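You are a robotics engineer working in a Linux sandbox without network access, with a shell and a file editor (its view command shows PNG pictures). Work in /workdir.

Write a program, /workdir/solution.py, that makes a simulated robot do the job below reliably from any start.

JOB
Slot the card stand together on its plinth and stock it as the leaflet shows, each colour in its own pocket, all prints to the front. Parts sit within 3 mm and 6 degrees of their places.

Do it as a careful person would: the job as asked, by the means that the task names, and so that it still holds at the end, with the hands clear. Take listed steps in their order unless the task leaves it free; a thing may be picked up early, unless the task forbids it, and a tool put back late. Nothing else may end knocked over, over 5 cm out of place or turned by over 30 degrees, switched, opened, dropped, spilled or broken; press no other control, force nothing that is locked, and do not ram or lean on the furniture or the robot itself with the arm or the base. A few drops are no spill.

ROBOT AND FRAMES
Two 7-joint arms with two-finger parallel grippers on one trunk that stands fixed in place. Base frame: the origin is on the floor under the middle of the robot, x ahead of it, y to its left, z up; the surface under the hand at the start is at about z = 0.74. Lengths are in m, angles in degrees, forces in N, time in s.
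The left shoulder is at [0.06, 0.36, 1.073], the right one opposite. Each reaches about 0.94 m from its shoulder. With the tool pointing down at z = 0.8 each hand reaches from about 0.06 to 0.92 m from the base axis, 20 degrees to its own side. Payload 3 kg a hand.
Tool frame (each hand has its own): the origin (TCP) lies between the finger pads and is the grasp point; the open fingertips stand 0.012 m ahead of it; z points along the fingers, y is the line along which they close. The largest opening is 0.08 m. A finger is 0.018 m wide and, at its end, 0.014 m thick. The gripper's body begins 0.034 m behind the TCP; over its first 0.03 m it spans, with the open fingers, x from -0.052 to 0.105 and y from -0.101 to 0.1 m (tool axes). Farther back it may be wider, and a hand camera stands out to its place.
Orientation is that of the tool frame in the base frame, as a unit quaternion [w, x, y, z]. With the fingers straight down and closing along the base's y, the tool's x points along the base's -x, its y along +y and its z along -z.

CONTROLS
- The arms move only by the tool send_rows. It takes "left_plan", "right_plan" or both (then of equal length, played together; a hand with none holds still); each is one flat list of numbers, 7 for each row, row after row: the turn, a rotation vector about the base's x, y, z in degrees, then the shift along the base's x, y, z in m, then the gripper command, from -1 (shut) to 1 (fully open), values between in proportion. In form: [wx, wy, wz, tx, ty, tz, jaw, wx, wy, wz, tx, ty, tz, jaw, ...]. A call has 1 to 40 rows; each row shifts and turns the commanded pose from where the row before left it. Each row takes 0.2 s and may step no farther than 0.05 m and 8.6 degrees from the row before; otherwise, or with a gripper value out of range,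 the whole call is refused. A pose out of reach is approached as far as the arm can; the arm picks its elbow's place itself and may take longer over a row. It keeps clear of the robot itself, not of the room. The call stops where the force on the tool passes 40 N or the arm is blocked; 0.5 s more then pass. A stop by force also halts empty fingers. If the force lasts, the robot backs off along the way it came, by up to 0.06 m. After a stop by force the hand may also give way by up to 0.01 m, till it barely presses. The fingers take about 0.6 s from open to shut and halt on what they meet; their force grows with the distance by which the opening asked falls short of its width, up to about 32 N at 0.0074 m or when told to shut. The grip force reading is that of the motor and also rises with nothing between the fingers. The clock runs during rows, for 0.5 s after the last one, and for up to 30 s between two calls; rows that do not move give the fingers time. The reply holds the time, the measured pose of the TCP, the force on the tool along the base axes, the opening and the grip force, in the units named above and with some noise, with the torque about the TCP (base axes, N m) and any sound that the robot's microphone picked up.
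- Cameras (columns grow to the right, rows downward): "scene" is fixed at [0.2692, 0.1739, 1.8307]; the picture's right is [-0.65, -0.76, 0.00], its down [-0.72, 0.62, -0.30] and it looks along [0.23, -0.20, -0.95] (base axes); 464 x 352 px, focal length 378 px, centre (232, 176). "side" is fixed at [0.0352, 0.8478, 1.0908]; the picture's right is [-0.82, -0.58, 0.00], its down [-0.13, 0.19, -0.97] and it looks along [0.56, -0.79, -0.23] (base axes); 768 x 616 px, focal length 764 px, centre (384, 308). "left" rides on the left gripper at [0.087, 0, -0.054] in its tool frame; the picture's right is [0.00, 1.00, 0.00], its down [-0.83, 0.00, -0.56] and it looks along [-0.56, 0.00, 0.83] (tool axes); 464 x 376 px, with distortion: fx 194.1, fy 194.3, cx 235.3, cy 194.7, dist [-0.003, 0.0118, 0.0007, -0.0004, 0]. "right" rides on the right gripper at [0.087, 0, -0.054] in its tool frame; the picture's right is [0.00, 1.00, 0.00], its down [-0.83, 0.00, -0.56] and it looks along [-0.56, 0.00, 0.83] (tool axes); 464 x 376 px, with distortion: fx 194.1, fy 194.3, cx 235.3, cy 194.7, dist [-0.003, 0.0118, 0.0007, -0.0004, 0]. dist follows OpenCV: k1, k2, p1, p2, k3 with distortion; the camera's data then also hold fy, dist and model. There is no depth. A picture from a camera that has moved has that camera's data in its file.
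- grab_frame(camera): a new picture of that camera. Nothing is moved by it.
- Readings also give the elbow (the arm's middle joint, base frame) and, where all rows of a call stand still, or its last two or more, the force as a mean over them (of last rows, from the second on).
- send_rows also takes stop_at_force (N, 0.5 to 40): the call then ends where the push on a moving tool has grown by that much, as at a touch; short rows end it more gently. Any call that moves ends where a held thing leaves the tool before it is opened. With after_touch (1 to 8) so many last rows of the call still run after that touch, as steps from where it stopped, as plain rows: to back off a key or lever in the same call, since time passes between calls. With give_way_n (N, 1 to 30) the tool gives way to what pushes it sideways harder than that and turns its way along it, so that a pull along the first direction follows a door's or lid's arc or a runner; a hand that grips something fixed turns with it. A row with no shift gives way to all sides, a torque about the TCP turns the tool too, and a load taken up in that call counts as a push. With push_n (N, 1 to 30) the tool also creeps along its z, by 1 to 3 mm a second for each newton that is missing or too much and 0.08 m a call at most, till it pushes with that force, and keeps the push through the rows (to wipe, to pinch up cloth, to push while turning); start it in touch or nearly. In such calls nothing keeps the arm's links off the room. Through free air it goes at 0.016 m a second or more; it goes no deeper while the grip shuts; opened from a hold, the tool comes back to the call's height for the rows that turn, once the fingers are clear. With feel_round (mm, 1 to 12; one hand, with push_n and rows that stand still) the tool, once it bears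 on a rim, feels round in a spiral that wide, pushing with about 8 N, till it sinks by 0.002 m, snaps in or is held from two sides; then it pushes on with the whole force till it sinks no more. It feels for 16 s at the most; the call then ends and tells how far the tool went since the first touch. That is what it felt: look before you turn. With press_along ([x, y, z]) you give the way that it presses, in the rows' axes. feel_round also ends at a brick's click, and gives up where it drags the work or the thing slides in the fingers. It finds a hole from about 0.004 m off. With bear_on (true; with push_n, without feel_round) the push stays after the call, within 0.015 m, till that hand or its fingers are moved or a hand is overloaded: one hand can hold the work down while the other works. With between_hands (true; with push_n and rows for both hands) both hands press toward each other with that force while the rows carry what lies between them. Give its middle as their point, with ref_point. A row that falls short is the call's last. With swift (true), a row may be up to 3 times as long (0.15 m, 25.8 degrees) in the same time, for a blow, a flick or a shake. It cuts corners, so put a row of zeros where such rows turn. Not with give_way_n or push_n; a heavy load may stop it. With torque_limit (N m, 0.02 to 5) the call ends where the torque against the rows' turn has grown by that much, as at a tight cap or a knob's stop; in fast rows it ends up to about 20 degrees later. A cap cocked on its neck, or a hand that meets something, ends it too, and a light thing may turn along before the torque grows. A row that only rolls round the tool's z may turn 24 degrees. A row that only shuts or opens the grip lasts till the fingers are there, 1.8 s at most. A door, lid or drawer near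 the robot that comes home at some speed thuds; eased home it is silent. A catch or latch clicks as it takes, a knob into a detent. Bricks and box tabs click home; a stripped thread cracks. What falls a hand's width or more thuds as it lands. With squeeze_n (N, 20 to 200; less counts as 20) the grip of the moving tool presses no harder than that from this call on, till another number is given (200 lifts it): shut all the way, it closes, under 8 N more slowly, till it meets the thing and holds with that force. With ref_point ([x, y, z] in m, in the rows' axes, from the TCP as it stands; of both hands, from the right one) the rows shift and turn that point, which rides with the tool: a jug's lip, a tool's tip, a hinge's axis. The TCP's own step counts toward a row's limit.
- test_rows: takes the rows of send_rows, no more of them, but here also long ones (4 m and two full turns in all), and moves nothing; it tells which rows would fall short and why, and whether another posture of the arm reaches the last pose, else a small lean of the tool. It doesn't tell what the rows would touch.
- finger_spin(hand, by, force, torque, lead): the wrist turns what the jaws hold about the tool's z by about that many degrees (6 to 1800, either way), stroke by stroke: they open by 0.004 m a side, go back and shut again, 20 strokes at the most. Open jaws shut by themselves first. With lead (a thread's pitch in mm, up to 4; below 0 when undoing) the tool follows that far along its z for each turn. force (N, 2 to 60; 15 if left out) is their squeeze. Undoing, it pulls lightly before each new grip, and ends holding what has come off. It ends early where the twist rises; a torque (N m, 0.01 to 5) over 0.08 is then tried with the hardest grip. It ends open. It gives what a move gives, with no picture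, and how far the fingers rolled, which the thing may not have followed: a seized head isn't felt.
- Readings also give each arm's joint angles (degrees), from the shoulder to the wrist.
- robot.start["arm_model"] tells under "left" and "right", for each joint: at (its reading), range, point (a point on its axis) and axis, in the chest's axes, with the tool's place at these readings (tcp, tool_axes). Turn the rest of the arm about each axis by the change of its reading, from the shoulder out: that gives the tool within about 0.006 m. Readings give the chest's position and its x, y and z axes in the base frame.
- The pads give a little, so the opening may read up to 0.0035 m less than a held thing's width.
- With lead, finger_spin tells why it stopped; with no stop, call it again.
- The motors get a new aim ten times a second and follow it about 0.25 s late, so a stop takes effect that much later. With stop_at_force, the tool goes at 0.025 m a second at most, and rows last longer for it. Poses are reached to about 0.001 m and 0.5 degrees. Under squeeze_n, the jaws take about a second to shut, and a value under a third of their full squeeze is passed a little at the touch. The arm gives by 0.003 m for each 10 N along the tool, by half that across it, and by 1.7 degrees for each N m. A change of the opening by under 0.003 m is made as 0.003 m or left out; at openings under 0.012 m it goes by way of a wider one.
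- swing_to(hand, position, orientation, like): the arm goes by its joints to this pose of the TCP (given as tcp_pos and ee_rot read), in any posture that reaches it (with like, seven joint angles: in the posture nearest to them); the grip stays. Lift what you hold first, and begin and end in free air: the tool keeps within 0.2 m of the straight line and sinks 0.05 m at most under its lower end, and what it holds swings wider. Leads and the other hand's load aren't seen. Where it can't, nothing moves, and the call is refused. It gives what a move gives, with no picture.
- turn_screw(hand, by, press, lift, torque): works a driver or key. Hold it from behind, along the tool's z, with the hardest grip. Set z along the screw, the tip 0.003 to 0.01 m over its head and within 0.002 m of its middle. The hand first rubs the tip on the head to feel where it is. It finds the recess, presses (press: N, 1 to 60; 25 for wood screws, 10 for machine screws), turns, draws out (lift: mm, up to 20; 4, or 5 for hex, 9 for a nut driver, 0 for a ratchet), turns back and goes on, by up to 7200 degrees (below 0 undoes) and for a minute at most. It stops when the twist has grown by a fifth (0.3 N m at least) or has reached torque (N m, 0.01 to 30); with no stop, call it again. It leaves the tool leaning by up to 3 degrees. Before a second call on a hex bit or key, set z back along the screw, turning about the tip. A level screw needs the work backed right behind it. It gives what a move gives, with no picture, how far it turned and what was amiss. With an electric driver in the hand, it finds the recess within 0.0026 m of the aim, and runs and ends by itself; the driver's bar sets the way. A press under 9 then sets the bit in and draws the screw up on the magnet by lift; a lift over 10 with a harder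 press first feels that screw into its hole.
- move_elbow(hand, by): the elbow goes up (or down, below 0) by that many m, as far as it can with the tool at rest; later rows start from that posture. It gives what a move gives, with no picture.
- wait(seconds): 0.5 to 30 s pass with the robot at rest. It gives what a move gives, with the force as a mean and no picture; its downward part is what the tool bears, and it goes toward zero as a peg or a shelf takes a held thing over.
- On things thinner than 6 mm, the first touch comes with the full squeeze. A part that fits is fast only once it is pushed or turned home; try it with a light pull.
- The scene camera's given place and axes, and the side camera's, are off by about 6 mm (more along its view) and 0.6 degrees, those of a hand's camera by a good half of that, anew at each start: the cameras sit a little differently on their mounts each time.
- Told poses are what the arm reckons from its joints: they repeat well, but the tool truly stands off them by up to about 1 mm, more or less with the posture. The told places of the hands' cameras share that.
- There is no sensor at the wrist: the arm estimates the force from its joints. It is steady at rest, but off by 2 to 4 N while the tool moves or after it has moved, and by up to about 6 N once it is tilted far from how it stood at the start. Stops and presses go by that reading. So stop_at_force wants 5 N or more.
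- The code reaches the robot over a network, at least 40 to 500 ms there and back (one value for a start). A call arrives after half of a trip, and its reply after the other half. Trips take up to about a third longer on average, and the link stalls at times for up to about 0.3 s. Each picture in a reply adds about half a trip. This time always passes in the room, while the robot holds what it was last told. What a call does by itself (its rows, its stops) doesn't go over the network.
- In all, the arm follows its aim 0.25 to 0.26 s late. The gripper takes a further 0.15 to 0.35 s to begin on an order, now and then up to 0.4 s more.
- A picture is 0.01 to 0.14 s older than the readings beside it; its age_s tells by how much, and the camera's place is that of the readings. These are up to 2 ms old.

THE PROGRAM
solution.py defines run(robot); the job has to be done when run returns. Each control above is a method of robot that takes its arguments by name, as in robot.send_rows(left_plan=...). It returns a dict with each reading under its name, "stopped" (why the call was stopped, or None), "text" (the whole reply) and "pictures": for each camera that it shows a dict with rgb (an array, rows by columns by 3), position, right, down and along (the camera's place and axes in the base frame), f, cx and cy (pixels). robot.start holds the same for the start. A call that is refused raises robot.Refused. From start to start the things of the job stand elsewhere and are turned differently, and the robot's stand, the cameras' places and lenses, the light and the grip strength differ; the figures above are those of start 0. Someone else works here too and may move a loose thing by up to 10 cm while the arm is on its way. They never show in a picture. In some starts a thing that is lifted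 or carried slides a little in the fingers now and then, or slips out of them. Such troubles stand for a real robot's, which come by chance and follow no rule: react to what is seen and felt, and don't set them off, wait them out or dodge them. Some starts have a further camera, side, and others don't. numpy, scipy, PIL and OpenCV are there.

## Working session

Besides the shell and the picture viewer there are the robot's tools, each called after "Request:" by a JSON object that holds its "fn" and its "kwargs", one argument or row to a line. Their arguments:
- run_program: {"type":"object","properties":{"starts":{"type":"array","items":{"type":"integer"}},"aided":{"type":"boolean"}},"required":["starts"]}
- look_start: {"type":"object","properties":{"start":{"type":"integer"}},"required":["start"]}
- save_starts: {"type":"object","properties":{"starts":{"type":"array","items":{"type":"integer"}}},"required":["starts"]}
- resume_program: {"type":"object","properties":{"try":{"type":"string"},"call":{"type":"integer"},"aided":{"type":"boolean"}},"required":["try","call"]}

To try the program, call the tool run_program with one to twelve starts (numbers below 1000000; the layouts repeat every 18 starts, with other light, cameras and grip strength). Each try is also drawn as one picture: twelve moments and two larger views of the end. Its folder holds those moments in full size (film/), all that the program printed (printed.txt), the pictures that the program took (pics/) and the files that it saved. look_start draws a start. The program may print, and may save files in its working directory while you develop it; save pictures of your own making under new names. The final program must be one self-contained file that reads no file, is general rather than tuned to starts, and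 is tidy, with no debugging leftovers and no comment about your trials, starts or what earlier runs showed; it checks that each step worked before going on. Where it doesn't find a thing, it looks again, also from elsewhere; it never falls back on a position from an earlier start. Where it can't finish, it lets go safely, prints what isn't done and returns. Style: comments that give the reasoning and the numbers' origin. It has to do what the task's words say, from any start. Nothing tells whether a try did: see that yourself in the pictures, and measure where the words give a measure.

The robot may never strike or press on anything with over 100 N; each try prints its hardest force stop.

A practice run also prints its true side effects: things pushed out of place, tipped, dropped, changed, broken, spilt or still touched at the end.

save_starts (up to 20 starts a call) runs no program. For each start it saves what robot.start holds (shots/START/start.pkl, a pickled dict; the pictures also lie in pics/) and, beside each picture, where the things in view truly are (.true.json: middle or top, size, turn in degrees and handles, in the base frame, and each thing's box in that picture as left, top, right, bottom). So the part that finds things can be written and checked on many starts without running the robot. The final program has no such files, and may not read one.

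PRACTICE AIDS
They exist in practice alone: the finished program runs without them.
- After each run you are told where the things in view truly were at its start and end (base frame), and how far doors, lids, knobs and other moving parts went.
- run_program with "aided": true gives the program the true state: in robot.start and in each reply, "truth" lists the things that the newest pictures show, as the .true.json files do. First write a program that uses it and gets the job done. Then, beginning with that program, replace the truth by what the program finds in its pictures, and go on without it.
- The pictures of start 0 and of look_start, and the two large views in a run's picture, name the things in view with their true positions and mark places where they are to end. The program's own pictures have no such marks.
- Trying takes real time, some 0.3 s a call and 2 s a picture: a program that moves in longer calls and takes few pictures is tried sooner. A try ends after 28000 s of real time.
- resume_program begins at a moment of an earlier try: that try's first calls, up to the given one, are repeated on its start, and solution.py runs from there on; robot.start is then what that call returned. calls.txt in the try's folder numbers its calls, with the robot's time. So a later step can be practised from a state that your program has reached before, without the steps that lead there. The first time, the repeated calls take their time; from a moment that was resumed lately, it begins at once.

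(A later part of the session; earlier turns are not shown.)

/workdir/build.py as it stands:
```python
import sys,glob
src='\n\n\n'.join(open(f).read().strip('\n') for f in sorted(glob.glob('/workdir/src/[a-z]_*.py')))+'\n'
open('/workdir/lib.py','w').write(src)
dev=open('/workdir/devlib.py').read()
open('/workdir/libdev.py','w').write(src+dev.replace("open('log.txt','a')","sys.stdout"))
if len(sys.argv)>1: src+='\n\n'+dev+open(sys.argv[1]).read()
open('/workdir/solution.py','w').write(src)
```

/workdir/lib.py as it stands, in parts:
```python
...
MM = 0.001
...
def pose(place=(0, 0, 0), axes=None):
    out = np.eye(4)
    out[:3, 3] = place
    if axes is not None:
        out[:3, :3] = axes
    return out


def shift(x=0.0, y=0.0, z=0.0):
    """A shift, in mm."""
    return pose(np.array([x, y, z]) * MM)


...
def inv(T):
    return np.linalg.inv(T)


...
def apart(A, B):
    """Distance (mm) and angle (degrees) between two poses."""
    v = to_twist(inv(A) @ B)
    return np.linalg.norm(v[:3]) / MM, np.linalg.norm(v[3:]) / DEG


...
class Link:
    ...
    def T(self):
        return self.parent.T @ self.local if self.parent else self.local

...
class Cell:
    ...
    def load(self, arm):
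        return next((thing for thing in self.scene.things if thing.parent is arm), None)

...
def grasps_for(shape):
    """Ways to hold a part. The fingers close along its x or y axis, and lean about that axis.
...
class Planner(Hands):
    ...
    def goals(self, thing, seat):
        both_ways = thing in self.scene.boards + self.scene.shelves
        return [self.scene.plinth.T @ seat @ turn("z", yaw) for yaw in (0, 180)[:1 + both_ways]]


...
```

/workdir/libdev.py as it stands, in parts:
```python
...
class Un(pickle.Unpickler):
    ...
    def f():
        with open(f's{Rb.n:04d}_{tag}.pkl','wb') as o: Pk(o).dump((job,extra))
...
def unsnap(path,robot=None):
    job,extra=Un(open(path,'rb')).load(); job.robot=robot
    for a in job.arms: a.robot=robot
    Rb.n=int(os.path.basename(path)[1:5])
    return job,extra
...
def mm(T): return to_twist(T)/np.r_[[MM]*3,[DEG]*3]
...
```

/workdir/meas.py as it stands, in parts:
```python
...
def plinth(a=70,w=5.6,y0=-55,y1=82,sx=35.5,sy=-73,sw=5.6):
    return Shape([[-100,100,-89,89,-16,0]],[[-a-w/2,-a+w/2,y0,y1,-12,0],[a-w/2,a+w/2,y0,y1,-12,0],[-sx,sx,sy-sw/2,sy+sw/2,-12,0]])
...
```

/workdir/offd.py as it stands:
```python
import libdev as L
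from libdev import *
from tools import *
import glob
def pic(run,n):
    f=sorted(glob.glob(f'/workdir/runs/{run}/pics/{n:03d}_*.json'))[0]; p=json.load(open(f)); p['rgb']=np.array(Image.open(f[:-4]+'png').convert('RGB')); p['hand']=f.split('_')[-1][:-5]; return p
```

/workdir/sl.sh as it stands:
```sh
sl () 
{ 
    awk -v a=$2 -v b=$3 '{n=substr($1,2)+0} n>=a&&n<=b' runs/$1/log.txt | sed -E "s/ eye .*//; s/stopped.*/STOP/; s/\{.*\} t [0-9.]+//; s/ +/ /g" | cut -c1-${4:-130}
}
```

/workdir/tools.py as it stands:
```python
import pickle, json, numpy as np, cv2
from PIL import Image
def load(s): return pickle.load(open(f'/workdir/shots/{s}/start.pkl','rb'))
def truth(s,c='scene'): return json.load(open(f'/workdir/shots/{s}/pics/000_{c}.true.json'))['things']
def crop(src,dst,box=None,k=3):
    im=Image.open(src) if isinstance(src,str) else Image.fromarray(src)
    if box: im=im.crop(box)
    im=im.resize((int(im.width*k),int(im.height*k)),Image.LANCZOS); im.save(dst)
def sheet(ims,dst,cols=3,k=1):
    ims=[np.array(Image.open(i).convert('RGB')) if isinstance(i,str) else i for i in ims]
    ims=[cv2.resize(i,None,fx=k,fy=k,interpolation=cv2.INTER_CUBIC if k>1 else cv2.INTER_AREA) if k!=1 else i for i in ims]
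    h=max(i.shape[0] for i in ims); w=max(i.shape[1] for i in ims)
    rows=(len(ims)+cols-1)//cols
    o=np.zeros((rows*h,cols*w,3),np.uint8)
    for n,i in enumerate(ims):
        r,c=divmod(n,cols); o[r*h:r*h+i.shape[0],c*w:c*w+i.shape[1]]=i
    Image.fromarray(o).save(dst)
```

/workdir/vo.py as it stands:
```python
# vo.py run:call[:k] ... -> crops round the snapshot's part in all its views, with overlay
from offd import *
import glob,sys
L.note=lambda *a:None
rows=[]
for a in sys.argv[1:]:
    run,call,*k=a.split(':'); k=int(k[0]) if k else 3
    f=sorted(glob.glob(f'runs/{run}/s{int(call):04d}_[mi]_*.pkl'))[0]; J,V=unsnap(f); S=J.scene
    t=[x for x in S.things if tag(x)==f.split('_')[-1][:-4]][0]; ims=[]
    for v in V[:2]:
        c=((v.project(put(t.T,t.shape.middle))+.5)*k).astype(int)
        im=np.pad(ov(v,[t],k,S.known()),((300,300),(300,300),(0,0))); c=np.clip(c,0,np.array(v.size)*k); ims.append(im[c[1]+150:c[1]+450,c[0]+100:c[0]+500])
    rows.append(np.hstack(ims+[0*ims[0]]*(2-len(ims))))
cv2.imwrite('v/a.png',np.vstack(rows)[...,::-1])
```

```bash
cd /workdir && cat > t14.py <<'E'
from offd import *
import glob,sys,re,collections,pickle
L.note=lambda *a:None
D=[]
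for run in sorted(sum([glob.glob(f'runs/{r}_*') for r in sys.argv[1:]],[])):
    if run.endswith('018_start24'): continue
    lg=open(run+'/log.txt').read(); slip='left the tool' in lg
    P=[(int(m[1]),m[2],m[3],np.array(m[4].split(),float),np.array(m[5].split(),float)) for m in re.finditer(r'\[(\d+)\]   pick (\w+ \w+) (\w+) .* at \[(.*?)\] dir \[(.*?)\]',lg)]
    F=sorted(glob.glob(run+'/s*_m_*.pkl')); N=[int(f.split('/')[-1][1:5]) for f in F]; o=[]
    for (n,name,hand,at,d),nx in zip(P,P[1:]+[(9999,)]):
        fs=[f for f,k in zip(F,N) if n<k<=nx[0]]
        if len(fs)<3: continue
        J,V=unsnap(fs[-1]); t=[x for x in J.scene.things if x.name==name][0]
        if t.parent is not J.scene.plinth: continue
        rel=getattr(J,hand).aim@shift(z=55); seat=J.scene.plinth.T@J.cur
        true=(seat[2,3]+at[2]*MM-rel[2,3])/MM*-1
        J1,_=unsnap(fs[1]); t1=[x for x in J1.scene.things if x.name==name][0]
        est=(inv(t1.local)[2,3]/MM-at[2])
        D.append((fs,name,hand,at,d,true))
        if abs(true)>2 or abs(est)>2.5: o.append(f'{name[:7]}@{n} {true:.1f}/{est:.1f}')
    print(run[5:8],run[-2:],'S' if slip else '-','; '.join(o))
pickle.dump(D,open('data/ins.pkl','wb'))
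for k in ('cheek','board','shelf','sign','pack'):
    v=np.array([d[-1] for d in D if k in d[1]]); print(k,len(v),np.percentile(v,[10,50,90]))
E
python t14.py 018 022
```

```text
018 18 - board 1@108 -3.7/1.4
018 19 S board 1@108 -2.7/2.3; board 4@243 -3.2/1.5; shelf 1@344 5.5/4.9
018 21 - board 2@353 1.6/3.2; board 2@436 -3.0/1.7; board 2@709 6.8/6.3; board 3@738 0.3/3.1; board 4@775 3.0/5.1; shelf 2@1080 -3.9/-2.4
018 23 - cheek 2@81 16.6/16.8; board 1@157 -2.0/-1.6
018 25 S board 2@141 0.7/2.7; board 3@174 1.7/3.7; board 3@209 -5.6/-3.1; board 3@244 -6.9/-1.9; board 3@278 -5.0/-4.5; pink pa@604 4.6/5.2; red pac@764 1.3/2.7; purple @830 -3.4/1.6
018 26 - board 4@205 -1.2/3.7
018 27 - blue pa@707 -4.8/0.0
018 28 - green p@536 1.7/3.0
018 30 S board 1@183 -2.0/-1.4; green p@608 -2.9/2.0
022 20 - green p@614 2.6/-2.4
022 22 - price s@367 10.2/7.9; green p@693 1.2/3.0
022 29 - cheek 1@70 6.1/6.5; board 3@206 0.1/3.6; price s@374 2.3/-0.4
022 31 - price s@373 0.9/5.6
022 32 - 
022 33 - board 1@210 -4.5/-1.9; board 1@240 -3.3/-1.9; board 1@270 -4.1/-2.6; board 1@300 -4.7/-3.5; board 1@330 -3.0/-1.7
022 34 - price s@378 1.1/6.6; price s@412 6.1/6.1
022 35 S board 1@120 6.3/6.5
022 39 S 
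022 41 S board 3@227 0.7/2.6; price s@538 3.6/6.6; pink pa@633 5.4/4.9
cheek 37 [-0.64  0.04  0.91]
board 85 [-3.12 -0.31  0.8 ]
shelf 42 [-0.6   0.11  0.83]
sign 13 [0.52 1.29 5.6 ]
pack 57 [-0.79  0.37  1.69]
```

```bash
cd /workdir
cat > t15.py <<'E'
from offd import *
import sys,pickle,collections
L.note=lambda *a:None
D=pickle.load(open('data/ins.pkl','rb')); seen=set(); C=[]
for fs,name,hand,at,d,true in D:
    key=(fs[0].split('/')[1],name)
    if key in seen or 'sign' in name and true>3: continue
    seen.add(key)
    J,V=unsnap(fs[-1]); t=[x for x in J.scene.things if x.name==name][0]; rel=getattr(J,hand).aim@shift(z=55)
    seat=min(J.goals(t,J.cur),key=lambda T:apart(T,t.T)[1])
    if apart(seat,t.T)[1]>20: continue
    C.append((fs,name,at,d,inv(rel)@seat,true))
def bench(method,kinds=('cheek','board','shelf','sign','pack'),part=None):
    E=collections.defaultdict(list); bad=[]
    for i,(fs,name,at,d,truth,true) in enumerate(C):
        k=[k for k in kinds if k in name]
        if not k or (part is not None and i%2!=part): continue
        J,V=unsnap(fs[1]); t=[x for x in J.scene.things if x.name==name][0]
        if t.parent not in J.arms: continue
        g=min([g for g in grasps_for(t.shape) if np.allclose(g.T[:3,3]*1e3,at,atol=.1) and np.allclose(g.T[:3,2],d,atol=.02)],key=lambda g:apart(inv(g.T),t.local)[1])
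        if apart(inv(g.T),t.local)[1]>30: continue
        s=method(J,t,V,inv(g.T)); foot=pose(t.shape.low*[0,0,1]); e=mm(inv(truth@foot)@t.local@foot)
        E[k[0]].append(e)
        if abs(e[2])>2.4 or abs(e[3:5]).max()>2.2: bad.append(f'{fs[1].split("/")[1][-2:]}:{fs[1].split("/")[2][1:5]} {name[:7]} t{true:.0f} z{e[2]:.1f} r{e[3]:.0f},{e[4]:.0f} {s or ""}')
    for k,v in E.items(): v=np.array(v); print(' ',k,len(v),'med',np.median(v,0).round(1),'p85',np.percentile(abs(v),85,axis=0).round(1))
    print('  ','; '.join(bad))
if __name__=='__main__':
    print('as run'); bench(lambda *a:None)
    print('nominal'); bench(lambda J,t,V,n:setattr(t,'local',n))
E
time python t15.py
```

```text
as run
  cheek 37 med [-0.1  0.1  0.   0.   0.   0. ] p85 [0.3 0.4 0.6 0.  0.  0.1]
  board 65 med [ 0.  -0.  -0.8  0.  -0.  -0. ] p85 [0.3 0.3 2.1 0.  0.  0.1]
  shelf 42 med [ 0.   0.   0.2  0.   0.  -0. ] p85 [0.3 0.3 0.8 0.  0.  0.1]
  sign 10 med [-0.   0.6  0.1 -0.   0.  -0.1] p85 [0.3 1.2 4.  1.9 0.  0.3]
  pack 53 med [ 0.   0.  -0.4  0.  -0.  -0. ] p85 [0.4 0.3 1.5 0.  0.  0.1]
   18:0131 board 1 t-4 z-5.1 r-0,-0 ; 19:0129 board 1 t-3 z-5.0 r-0,0 ; 19:0263 board 4 t-3 z-4.7 r0,-0 ; 21:0178 board 1 t-0 z-0.4 r0,5 ; 21:0762 board 3 t0 z-2.8 r-0,0 ; 21:0795 board 4 t3 z2.4 r0,-21 ; 25:0850 purple  t-3 z-5.0 r-0,-0 ; 26:0225 board 4 t-1 z-4.9 r0,0 ; 27:0415 price s t1 z-0.4 r5,0 ; 30:0457 pink pa t-1 z-0.9 r4,-1 ; 30:0625 green p t-3 z-4.9 r0,-0 ; 20:0460 yellow  t-1 z1.6 r1,11 ; 20:0642 green p t3 z5.8 r1,8 ; 29:0228 board 3 t0 z-3.4 r-0,-0 ; 29:0403 price s t2 z2.5 r-3,0 ; 31:0392 price s t1 z-4.8 r0,-0 ; 32:0144 board 1 t-1 z-2.7 r0,0 ; 33:0141 board 1 t-1 z-3.0 r-0,-0 ; 34:0399 price s t1 z-5.4 r-0,0 
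nominal
  cheek 37 med [-0.3  0.2  0.1 -0.1  0.  -0. ] p85 [0.8 1.2 1.  0.4 0.2 0.2]
  board 65 med [ 0.1  0.1 -0.  -0.1 -0.1 -0. ] p85 [1.9 0.6 1.2 0.3 0.8 0.3]
  shelf 42 med [-0.   0.2  0.1  0.   0.  -0.1] p85 [0.6 1.1 0.8 0.9 0.2 0.3]
  sign 10 med [-0.3 -0.3  1.3  1.3  0.  -0.1] p85 [0.6 3.1 1.7 3.9 0.3 0.3]
  pack 53 med [ 1.1  0.3  0.5  0.1 -0.  -0.3] p85 [3.8 1.1 1.7 0.5 1.2 1. ]
   18:0131 board 1 t-4 z-3.7 r-0,-0 ; 18:0435 price s t2 z1.9 r3,-0 ; 19:0129 board 1 t-3 z-2.7 r-0,0 ; 19:0263 board 4 t-3 z-3.2 r-0,0 ; 19:0363 shelf 1 t5 z5.5 r1,-0 ; 21:0178 board 1 t-0 z0.1 r1,6 ; 21:0795 board 4 t3 z8.9 r-1,-21 ; 21:1104 shelf 2 t-4 z-3.8 r2,-1 ; 23:0103 cheek 2 t17 z16.6 r-0,0 ; 25:0625 pink pa t5 z4.6 r0,-0 ; 25:0850 purple  t-3 z-3.4 r1,1 ; 27:0695 blue pa t1 z0.9 r0,-2 ; 30:0457 pink pa t-1 z-0.5 r3,-0 ; 30:0625 green p t-3 z-2.9 r0,1 ; 20:0380 price s t0 z0.5 r2,-0 ; 20:0460 yellow  t-1 z0.6 r0,9 ; 20:0642 green p t3 z3.6 r1,8 ; 29:0092 cheek 1 t6 z6.3 r-0,-0 ; 29:0403 price s t2 z2.4 r5,0 ; 31:0392 price s t1 z0.9 r-4,-0 ; 34:0399 price s t1 z1.2 r-4,0 ; 34:0467 pink pa t1 z0.9 r0,-2 ; 35:0141 board 1 t6 z6.3 r-0,1 ; 41:0655 pink pa t5 z5.4 r0,-0 
real	0m22.535s
user	0m23.970s
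sys	0m1.932s
```

```bash
cd /workdir && . ./sl.sh; sl 022_start20 440 478 118 | grep -v "swing\|writing" | sed -E 's/^(\[[0-9]+\]) fit .* (yellow pack:[^ ]*) .*\| plinth.*/\1 fit \2/' | head -32; python vo.py 022_start20:460:2
```

```text
[440] fit 3 yellow pack:0.91/342 | yellow pack[-0.08 -0.01 -0.05 -0.05 -0.1 0.03]
[440] LABEL yellow pack True 1 1.0
[440] fit 3 red pack:0.91/205 | red pack[ 0.85 -1.34 -0.49 -0.24 -0.07 -0.43]
[440] fit 3 green pack:0.93/167 | green pack[-2.85 -0.99 -1.63 0.3 0.11 -0.17]
[440] fit 3 blue pack:0.99/75 | blue pack[-1.03 -0.17 -0.85 -0.01 -0.07 -0.37]
[440] fit 3 purple pack:0.70/116 | purple pack[-1.5 -0.58 -0.58 0.1 0.09 -0.95]
[440] pick yellow pack right cost 2.7 w 24 open 42 at [ 0. 0. 49.5] dir [-0. 0. -1.] lean [-0. 0. -1.]
[442] fit 1 yellow pack:0.99/80 | yellow pack[-0.53 0.16 -0.46 -0.16 -0.26 -0.14]
[442] fit 4 yellow pack:0.94/420 | yellow pack[-0.13 0.06 -0.04 -0.1 -0.29 -0.12]
[443] send_ r 1 t 680.0 [ 804.8 -347.8 894.7] F [0.7, 1.9, 0.8] gap 41.0 
[444] send_ r 1 t 680.9 [ 803.9 -347.1 879.3] F [-1.1, 2.9, 0.2] gap 41.0 
[445] send_ r 9 [ 804.5 -347.4 840. ] F [-0.3, 0.7, 0.6] gap 41.0 
[446] send_ r 1 [ 804.1 -347.7 839.5] F [-0.4, 0.2, 1.7] gap 23.4 
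[447] send_ r 5 t 686.9 [ 803.9 -347.5 880.2] F [-0.9, 2.1, -0.4] gap 23.4 
[447] heights (np.int64(65), np.int64(29))
[448] send_ r 1 t 688.3 [ 804.1 -347.4 904.7] F [0.6, 1.2, -1.5] gap 23.4 
[450] send_ r 5 t 694.2 [589.3 -82. 987.2] F [1.7, 1.0, -0.5] gap 23.4 
[451] fit 1 plinth:0.91/76 price sign:1.00/23 board 1:1.00/9 board 2:0.93/15 board 3:0.97/71 board 4:1.00/104 cheek 1:
[452] send_ r 1 t 695.4 [589.5 -81.5 967.3] F [-0.7, 0.5, 0.7] gap 23.4 
[456] fit 2 plinth:0.87/151 yellow pack:0.68/176 price sign:1.00/40 board 1:0.96/102 board 2:0.96/24 board 3:0.98/162 
[456] FINDHAND
[456] fit 2 yellow pack:0.81/175 | yellow pack[-0.43 -0.16 -0.15 0.06 0.18 0.4 ]
[456] fit 2 yellow pack:0.71/176 | yellow pack[-6.08 0.09 0.31 0.6 5.62 0.4 ]
[456] fit 2 yellow pack:0.74/178 | yellow pack[ 4.25 -0.26 3.03 0.15 -4.02 0.57]
[456] fit 2 yellow pack:0.76/174 | yellow pack[-5.2 -0.02 -0.1 0.11 0.22 0.4 ]
[456] fit 2 yellow pack:0.81/171 | yellow pack[ 4.29 -0.29 -0.23 0.04 0.29 0.48]
[456] fit 2 yellow pack:0.80/172 | yellow pack[-0.18 -0.11 3.58 0.12 -0.83 0.39]
[456] fit 2 yellow pack:0.68/180 | yellow pack[-0.71 -0.22 6.44 0.27 -0.81 0.51]
[456] fit 2 yellow pack:0.71/177 | yellow pack[-0.53 -0.2 0.42 0.24 -0.08 0.48]
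[456] fit 2 plinth:0.87/150 yellow pack:0.80/173 price sign:1.00/40 board 1:0.96/102 board 2:0.96/24 board 3:0.98/161 
[456] REL yellow pack [-1.58 -0.54 79.1 0.31 0.44 1.62]
[457] send_ r 1 t 700.7 [587.5 -83.8 952.7] F [0.5, 1.0, 0.8] gap 23.4 
```

View /workdir/v/a.png

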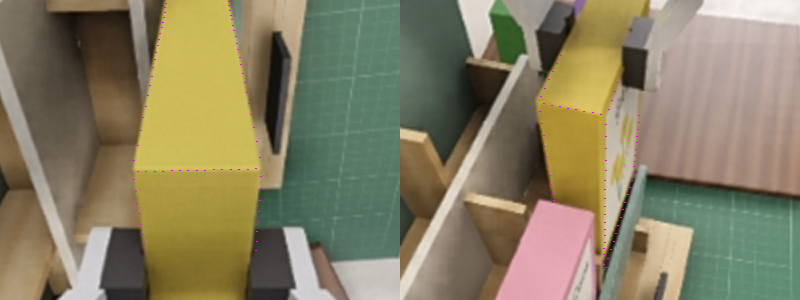

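```bash
cd /workdir && . ./sl.sh; sl 022_start20 458 480 110 | grep -v "swing\|writing\| fit " | head -24; grep -h "REL .*pack" runs/022_start20/log.txt | sed 's/ eye.*//' | tr -s ' ' | awk '{k=$3; a[k]=$0} END{for(k in a) print a[k]}'
```

```text
[458] send_ r 9 [588. -83.5 919.8] F [-0.1, 1.6, 0.0] gap 23.4 
[460] FINDHAND
[460] REL yellow pack [-0.15 -2.06 33.46 -0.05 1.29 0.46]
[461] send_ r 2 t 706.9 [590.2 -82.8 917.2] F [0.7, 1.1, -0.2] gap 23.4 
[462] send_ r 19 [590.4 -82. 907.3] F [-0.6, 3.5, 2.5] gap 23.4 STOP
[464] FINDHAND
[464] REL yellow pack [ 3.3 0.45 19.63 -0.21 -4.44 0.19]
[464] TAPS yellow pack 19.8
[465] send_ r 3 t 713.6 [590.8 -82.6 908.2] F [-0.2, 2.2, 0.9] gap 23.4 
[466] send_ r 15 [591.5 -81.8 903.7] F [0.6, 3.0, 3.0] gap 23.0 STOP
[467] send_ r 3 t 716.8 [589.5 -82.5 908.2] F [0.8, 1.5, -0.9] gap 23.0 
[468] send_ r 15 [589.4 -81.8 901.5] F [-0.2, 2.5, 1.0] gap 23.0 STOP
[469] send_ r 4 t 720.3 [589.4 -83.1 918.7] F [-1.9, 1.3, -1.1] gap 23.0 
[471] FINDHAND
[471] REL yellow pack [ 9.14 -1.34 32.38 -0.68 -11.02 -0.12]
[472] send_ r 3 t 724.8 [589.9 -83.5 917.4] F [-0.3, 1.8, 0.5] gap 23.0 
[473] send_ r 19 [590.8 -83.6 886.1] F [-1.3, 1.1, 0.8] gap 23.0 STOP
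[474] send_ r 1 t 730.7 [589.9 -84.3 885.9] F [-0.3, 1.9, -0.8] gap 34.2 
[475] send_ r 4 t 732.1 [589.8 -92.9 940.3] F [-0.1, 1.4, -0.7] gap 34.2 
[477] REL yellow pack [ 1.86 0.75 -0.12 0.26 0.03 -1.52]
[477] ADVANCE blue pack
[477] inspect blue pack right
[478] send_ r 1 t 736.5 [589.5 -92.4 964.6] F [-0.7, 2.4, 0.8] gap 34.2 
[480] send_ r 1 t 740.5 [ 631.5 -350.4 911.3] F [0.8, 2.0, 1.1] gap 79.9 
[604] REL purple pack [-0.24 1.24 0.62 0.29 0.51 -0.74]
[568] REL red pack [ 0.7 -1.07 0.28 -0.56 -0.31 -0.51]
[477] REL yellow pack [ 1.86 0.75 -0.12 0.26 0.03 -1.52]
[430] REL pink pack [ 0.1 -0.89 -0.06 -0.37 -0.28 -0.88]
[725] REL green pack [ 0.52 0.95 0.84 0.97 0.08 -0.5 ]
[514] REL blue pack [ 0.53 0.18 -0.03 0.01 -0.47 -0.62]
```

```bash
cd /workdir; ls; wc -l src/*.py devlib.py
```

```text
__pycache__
build.py
cal0.pkl
cal1.pkl
core0.py
data
det.sh
dev.py
devlib.py
e1.py
e2.py
ed.py
ins.sh
lg.sh
lib.py
libdev.py
log0.pkl
log1.pkl
m1.py
m2.py
meas.py
off.py
offd.py
par.sh
pics
runs
shots
sizes.py
sl.sh
smoke.py
solution.py
src
src_bak1
src_bak2
start0
t.py
t10.py
t11.py
t12.py
t13.py
t14.py
t15.py
t2.py
t3.py
t4.py
t5.py
t6.py
t7.py
t8.py
t9.py
t_det.py
tools.py
tr.sh
v
vm.py
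vo.py
vs.py
vv.py
x1.py
x2.py
x3.py
x4.py
x5.py
x_collect.py
    82 src/a_head.py
   124 src/b_parts.py
   135 src/c_body.py
   231 src/d_sight.py
   348 src/e_find.py
   101 src/f_arm.py
   241 src/g_cell.py
    48 src/h_plan.py
   167 src/i_watch.py
   546 src/j_job.py
   112 devlib.py
  2135 total
```

```bash
cd /workdir; cat src/a_head.py src/b_parts.py
```

```text
"""Slots the card stand together on its plinth and stocks it as its leaflet shows."""
import collections
import contextlib
import copy
import functools
import itertools

import cv2
import numpy as np
from scipy.spatial.transform import Rotation

MM = 0.001
DEG = np.pi / 180
TABLE = 0.74  # height of the table top, from the task
HANDS = ("left", "right")


# ---------------------------------------------------------------- poses (4 x 4 matrices)

def pose(place=(0, 0, 0), axes=None):
    out = np.eye(4)
    out[:3, 3] = place
    if axes is not None:
        out[:3, :3] = axes
    return out


def shift(x=0.0, y=0.0, z=0.0):
    """A shift, in mm."""
    return pose(np.array([x, y, z]) * MM)


def turn(axis, degrees):
    return pose(axes=Rotation.from_euler(axis, degrees, degrees=True).as_matrix())


def inv(T):
    return np.linalg.inv(T)


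def put(T, points):
    return np.asarray(points) @ T[:3, :3].T + T[:3, 3]


def from_twist(v):
    """The pose of a shift (m) and a rotation vector (rad); also for a stack of them."""
    v = np.asarray(v, float)
    out = np.zeros(v.shape[:-1] + (4, 4))
    out[..., :3, :3] = Rotation.from_rotvec(v[..., 3:].reshape(-1, 3)).as_matrix().reshape(v.shape[:-1] + (3, 3))
    out[..., :3, 3] = v[..., :3]
    out[..., 3, 3] = 1
    return out


def to_twist(T):
    return np.r_[T[:3, 3], Rotation.from_matrix(T[:3, :3]).as_rotvec()]


def apart(A, B):
    """Distance (mm) and angle (degrees) between two poses."""
    v = to_twist(inv(A) @ B)
    return np.linalg.norm(v[:3]) / MM, np.linalg.norm(v[3:]) / DEG


def between(A, B, share):
    return A @ from_twist(to_twist(inv(A) @ B) * share)


def heading(T):
    """Direction of the x axis, seen from above, in degrees."""
    return np.arctan2(T[1, 0], T[0, 0]) / DEG


def raised(T, mm):
    return shift(z=mm) @ T


def boxes_mm(rows):
    """Boxes as (n, axis, low/high) in m, from rows [x0, x1, y0, y1, z0, z1] in mm."""
    return np.array(rows, float).reshape(-1, 3, 2) * MM


# ---------------------------------------------------------------- the parts
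# Sizes are in mm, measured in close-ups of the hand cameras. In a part's own frame x points
# to the right, y to the rear and z up, as it is to stand in the finished stand.

class Shape:
    """A solid of boxes less cut-outs. `edges` holds, for each sharp edge, its two ends and
    the outward normals of the two faces that meet there."""

    def __init__(self, solid, cut=()):
        solid, cut = boxes_mm(solid), boxes_mm(cut)
        lines = [np.unique(np.round(np.r_[solid[:, a].ravel(), cut[:, a].ravel()], 8))
                 for a in range(3)]
        middles = np.stack(np.meshgrid(*[(g[1:] + g[:-1]) / 2 for g in lines], indexing="ij"), -1)

        def inside(boxes):
            m = middles[..., None, :]
            return ((m > boxes[:, :, 0]) & (m < boxes[:, :, 1])).all(-1).any(-1)

        full = inside(solid) & ~inside(cut)
        self.hull = solid
        self.boxes = self._merge(full, lines)
        self.edges = self._sharp_edges(full, lines)
        self.low, self.high = solid[:, :, 0].min(0), solid[:, :, 1].max(0)
        self.middle = (self.low + self.high) / 2
        self.corners = self.edges[:, :2].reshape(-1, 3)

    def skin(self, pitch):
        """Points about `pitch` mm apart all over the surface, and their normals times their areas."""
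        points, normals = [], []
        for box in self.boxes:
            size = box[:, 1] - box[:, 0]
            counts = np.ceil(size / (pitch * MM)).astype(int)
            for a, side in np.ndindex(3, 2):
                ticks = [box[i, 0] + (np.arange(n) + 0.5) * size[i] / n for i, n in enumerate(counts)]
                ticks[a] = box[a, side]
                face = np.stack(np.meshgrid(*ticks), -1).reshape(-1, 3)
                points.append(face)
                normals.append(np.tile(np.eye(3)[a] * (2 * side - 1) * size.prod() / size[a] / len(face),
                                       (len(face), 1)))
        points, normals = np.concatenate(points), np.concatenate(normals)
        bare = Solids([(self.boxes, np.eye(4))]).to_points(points + np.sign(normals) * 0.2 * MM).min(1) > 0
        return points[bare], normals[bare]

    @staticmethod
    def _merge(full, lines):
        boxes, left = [], full.copy()
        for first in np.argwhere(full):
            if left[tuple(first)]:
                end = first + 1
                for a in range(3):
                    while end[a] < full.shape[a]:
                        end[a] += 1
                        if not full[tuple(map(slice, first, end))].all():
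                            end[a] -= 1
                            break
                left[tuple(map(slice, first, end))] = False
                boxes.append([[lines[a][first[a]], lines[a][end[a]]] for a in range(3)])
        return np.array(boxes)

    @staticmethod
    def _sharp_edges(full, lines):
        # A grid line is an outer edge where just one of the four cells round it is solid.
        padded, edges = np.pad(full, 1), []
        for a in range(3):
            b, c = (a + 1) % 3, (a + 2) % 3
            cells = padded.transpose(a, b, c)
            for j, k in np.ndindex(len(lines[b]), len(lines[c])):
                last = None
                for i in range(len(lines[a]) - 1):
                    four = cells[i + 1, j:j + 2, k:k + 2]
                    normals = tuple(1 - 2 * np.argwhere(four)[0]) if four.sum() == 1 else None
                    if normals and normals == last:
                        edges[-1][1, a] = lines[a][i + 1]
                    elif normals:
                        edge = np.zeros((4, 3))
                        edge[:2, a] = lines[a][i:i + 2]
                        edge[:2, b], edge[:2, c] = lines[b][j], lines[c][k]
                        edge[2, b], edge[3, c] = normals
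                        edges.append(edge)
                    last = normals
        return np.array(edges)


CHEEK_X, CHEEK_Y = 70, 11  # middle of a long slot in the plinth
SIGN_Y = -74               # middle of the short slot
SLOT, SLOT_DEPTH = 2.9, 11  # half the width of every slot and notch; the parts are 5 mm thick
NOTCH_Y = (-54, -18, 18, 54)              # a cheek's notches, front to rear
NOTCH_FLOOR = (23.3, 23.3, 53.3, 83.3)
STEP_TOP = (37.3, 37.3, 67.3, 97.3, 109.3)  # front post, three steps, rear post
BOARD_HEIGHT = (58, 88, 88, 99.1)
BOARD_NOTCH = 10


def board_shape(height):
    shape = Shape([[-98, 98, -2.5, 2.5, 0, height]],
                  [[x - SLOT, x + SLOT, -2.5, 2.5, 0, BOARD_NOTCH] for x in (-CHEEK_X, CHEEK_X)])
    # The top corners are rounded over 6 mm, so no edge runs into them.
    ends = shape.edges[:, :2]
    corner = (abs(ends[..., 0]) > 97 * MM) & (ends[..., 2] > (height - 1) * MM)
    along = np.sign(ends[:, ::-1] - ends)
    ends += along * corner[..., None] * 6 * MM
    shape.edges = shape.edges[~(corner.all(1) & (along[:, 0, 1] != 0))]
    return shape


PLINTH = Shape([[-100, 100, -89, 89, -16, 0]],
               [[x - SLOT, x + SLOT, CHEEK_Y - 68.4, CHEEK_Y + 68.4, -SLOT_DEPTH, 0]
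                for x in (-CHEEK_X, CHEEK_X)]
               + [[-35.4, 35.4, SIGN_Y - SLOT, SIGN_Y + SLOT, -SLOT_DEPTH, 0]])
CHEEK = Shape([[-2.5, 2.5, a, b, 0, top]
               for a, b, top in zip((-68,) + NOTCH_Y, NOTCH_Y + (68,), STEP_TOP)],
              [[-2.5, 2.5, y - SLOT, y + SLOT, floor, 110] for y, floor in zip(NOTCH_Y, NOTCH_FLOOR)])
BOARDS = [board_shape(height) for height in BOARD_HEIGHT]
SIGN = Shape([[-35, 35, -2.5, 2.5, 0, 44]])
SHELF = Shape([[-90.5, 90.5, -14.7, 14.7, 0, 5], [-2.5, 2.5, -14.7, 14.7, 0, 60],
               [-90.5, -85.5, -14.7, 14.7, 0, 30], [85.5, 90.5, -14.7, 14.7, 0, 30]])
PACK = Shape([[-38, 38, -12, 12, -50, 50]])  # the print is on the face y = -12
RACK = Shape([[-118, 118, -158, 158, 0, 8]])  # holds the flat parts upright between low posts
TRAY = Shape([[-120, 120, -162.5, 162.5, 0, 8]])
# The leaflet's face is y = 0 and leans back by 30 degrees; the box takes in its prop as well.
LEAFLET = Shape([[-211, 211, 0, 90, 0, 300]])
MAP_CELLS = [(x, z) for z in (35, 49, 63) for x in (85, 118)]  # front left ... rear right
```

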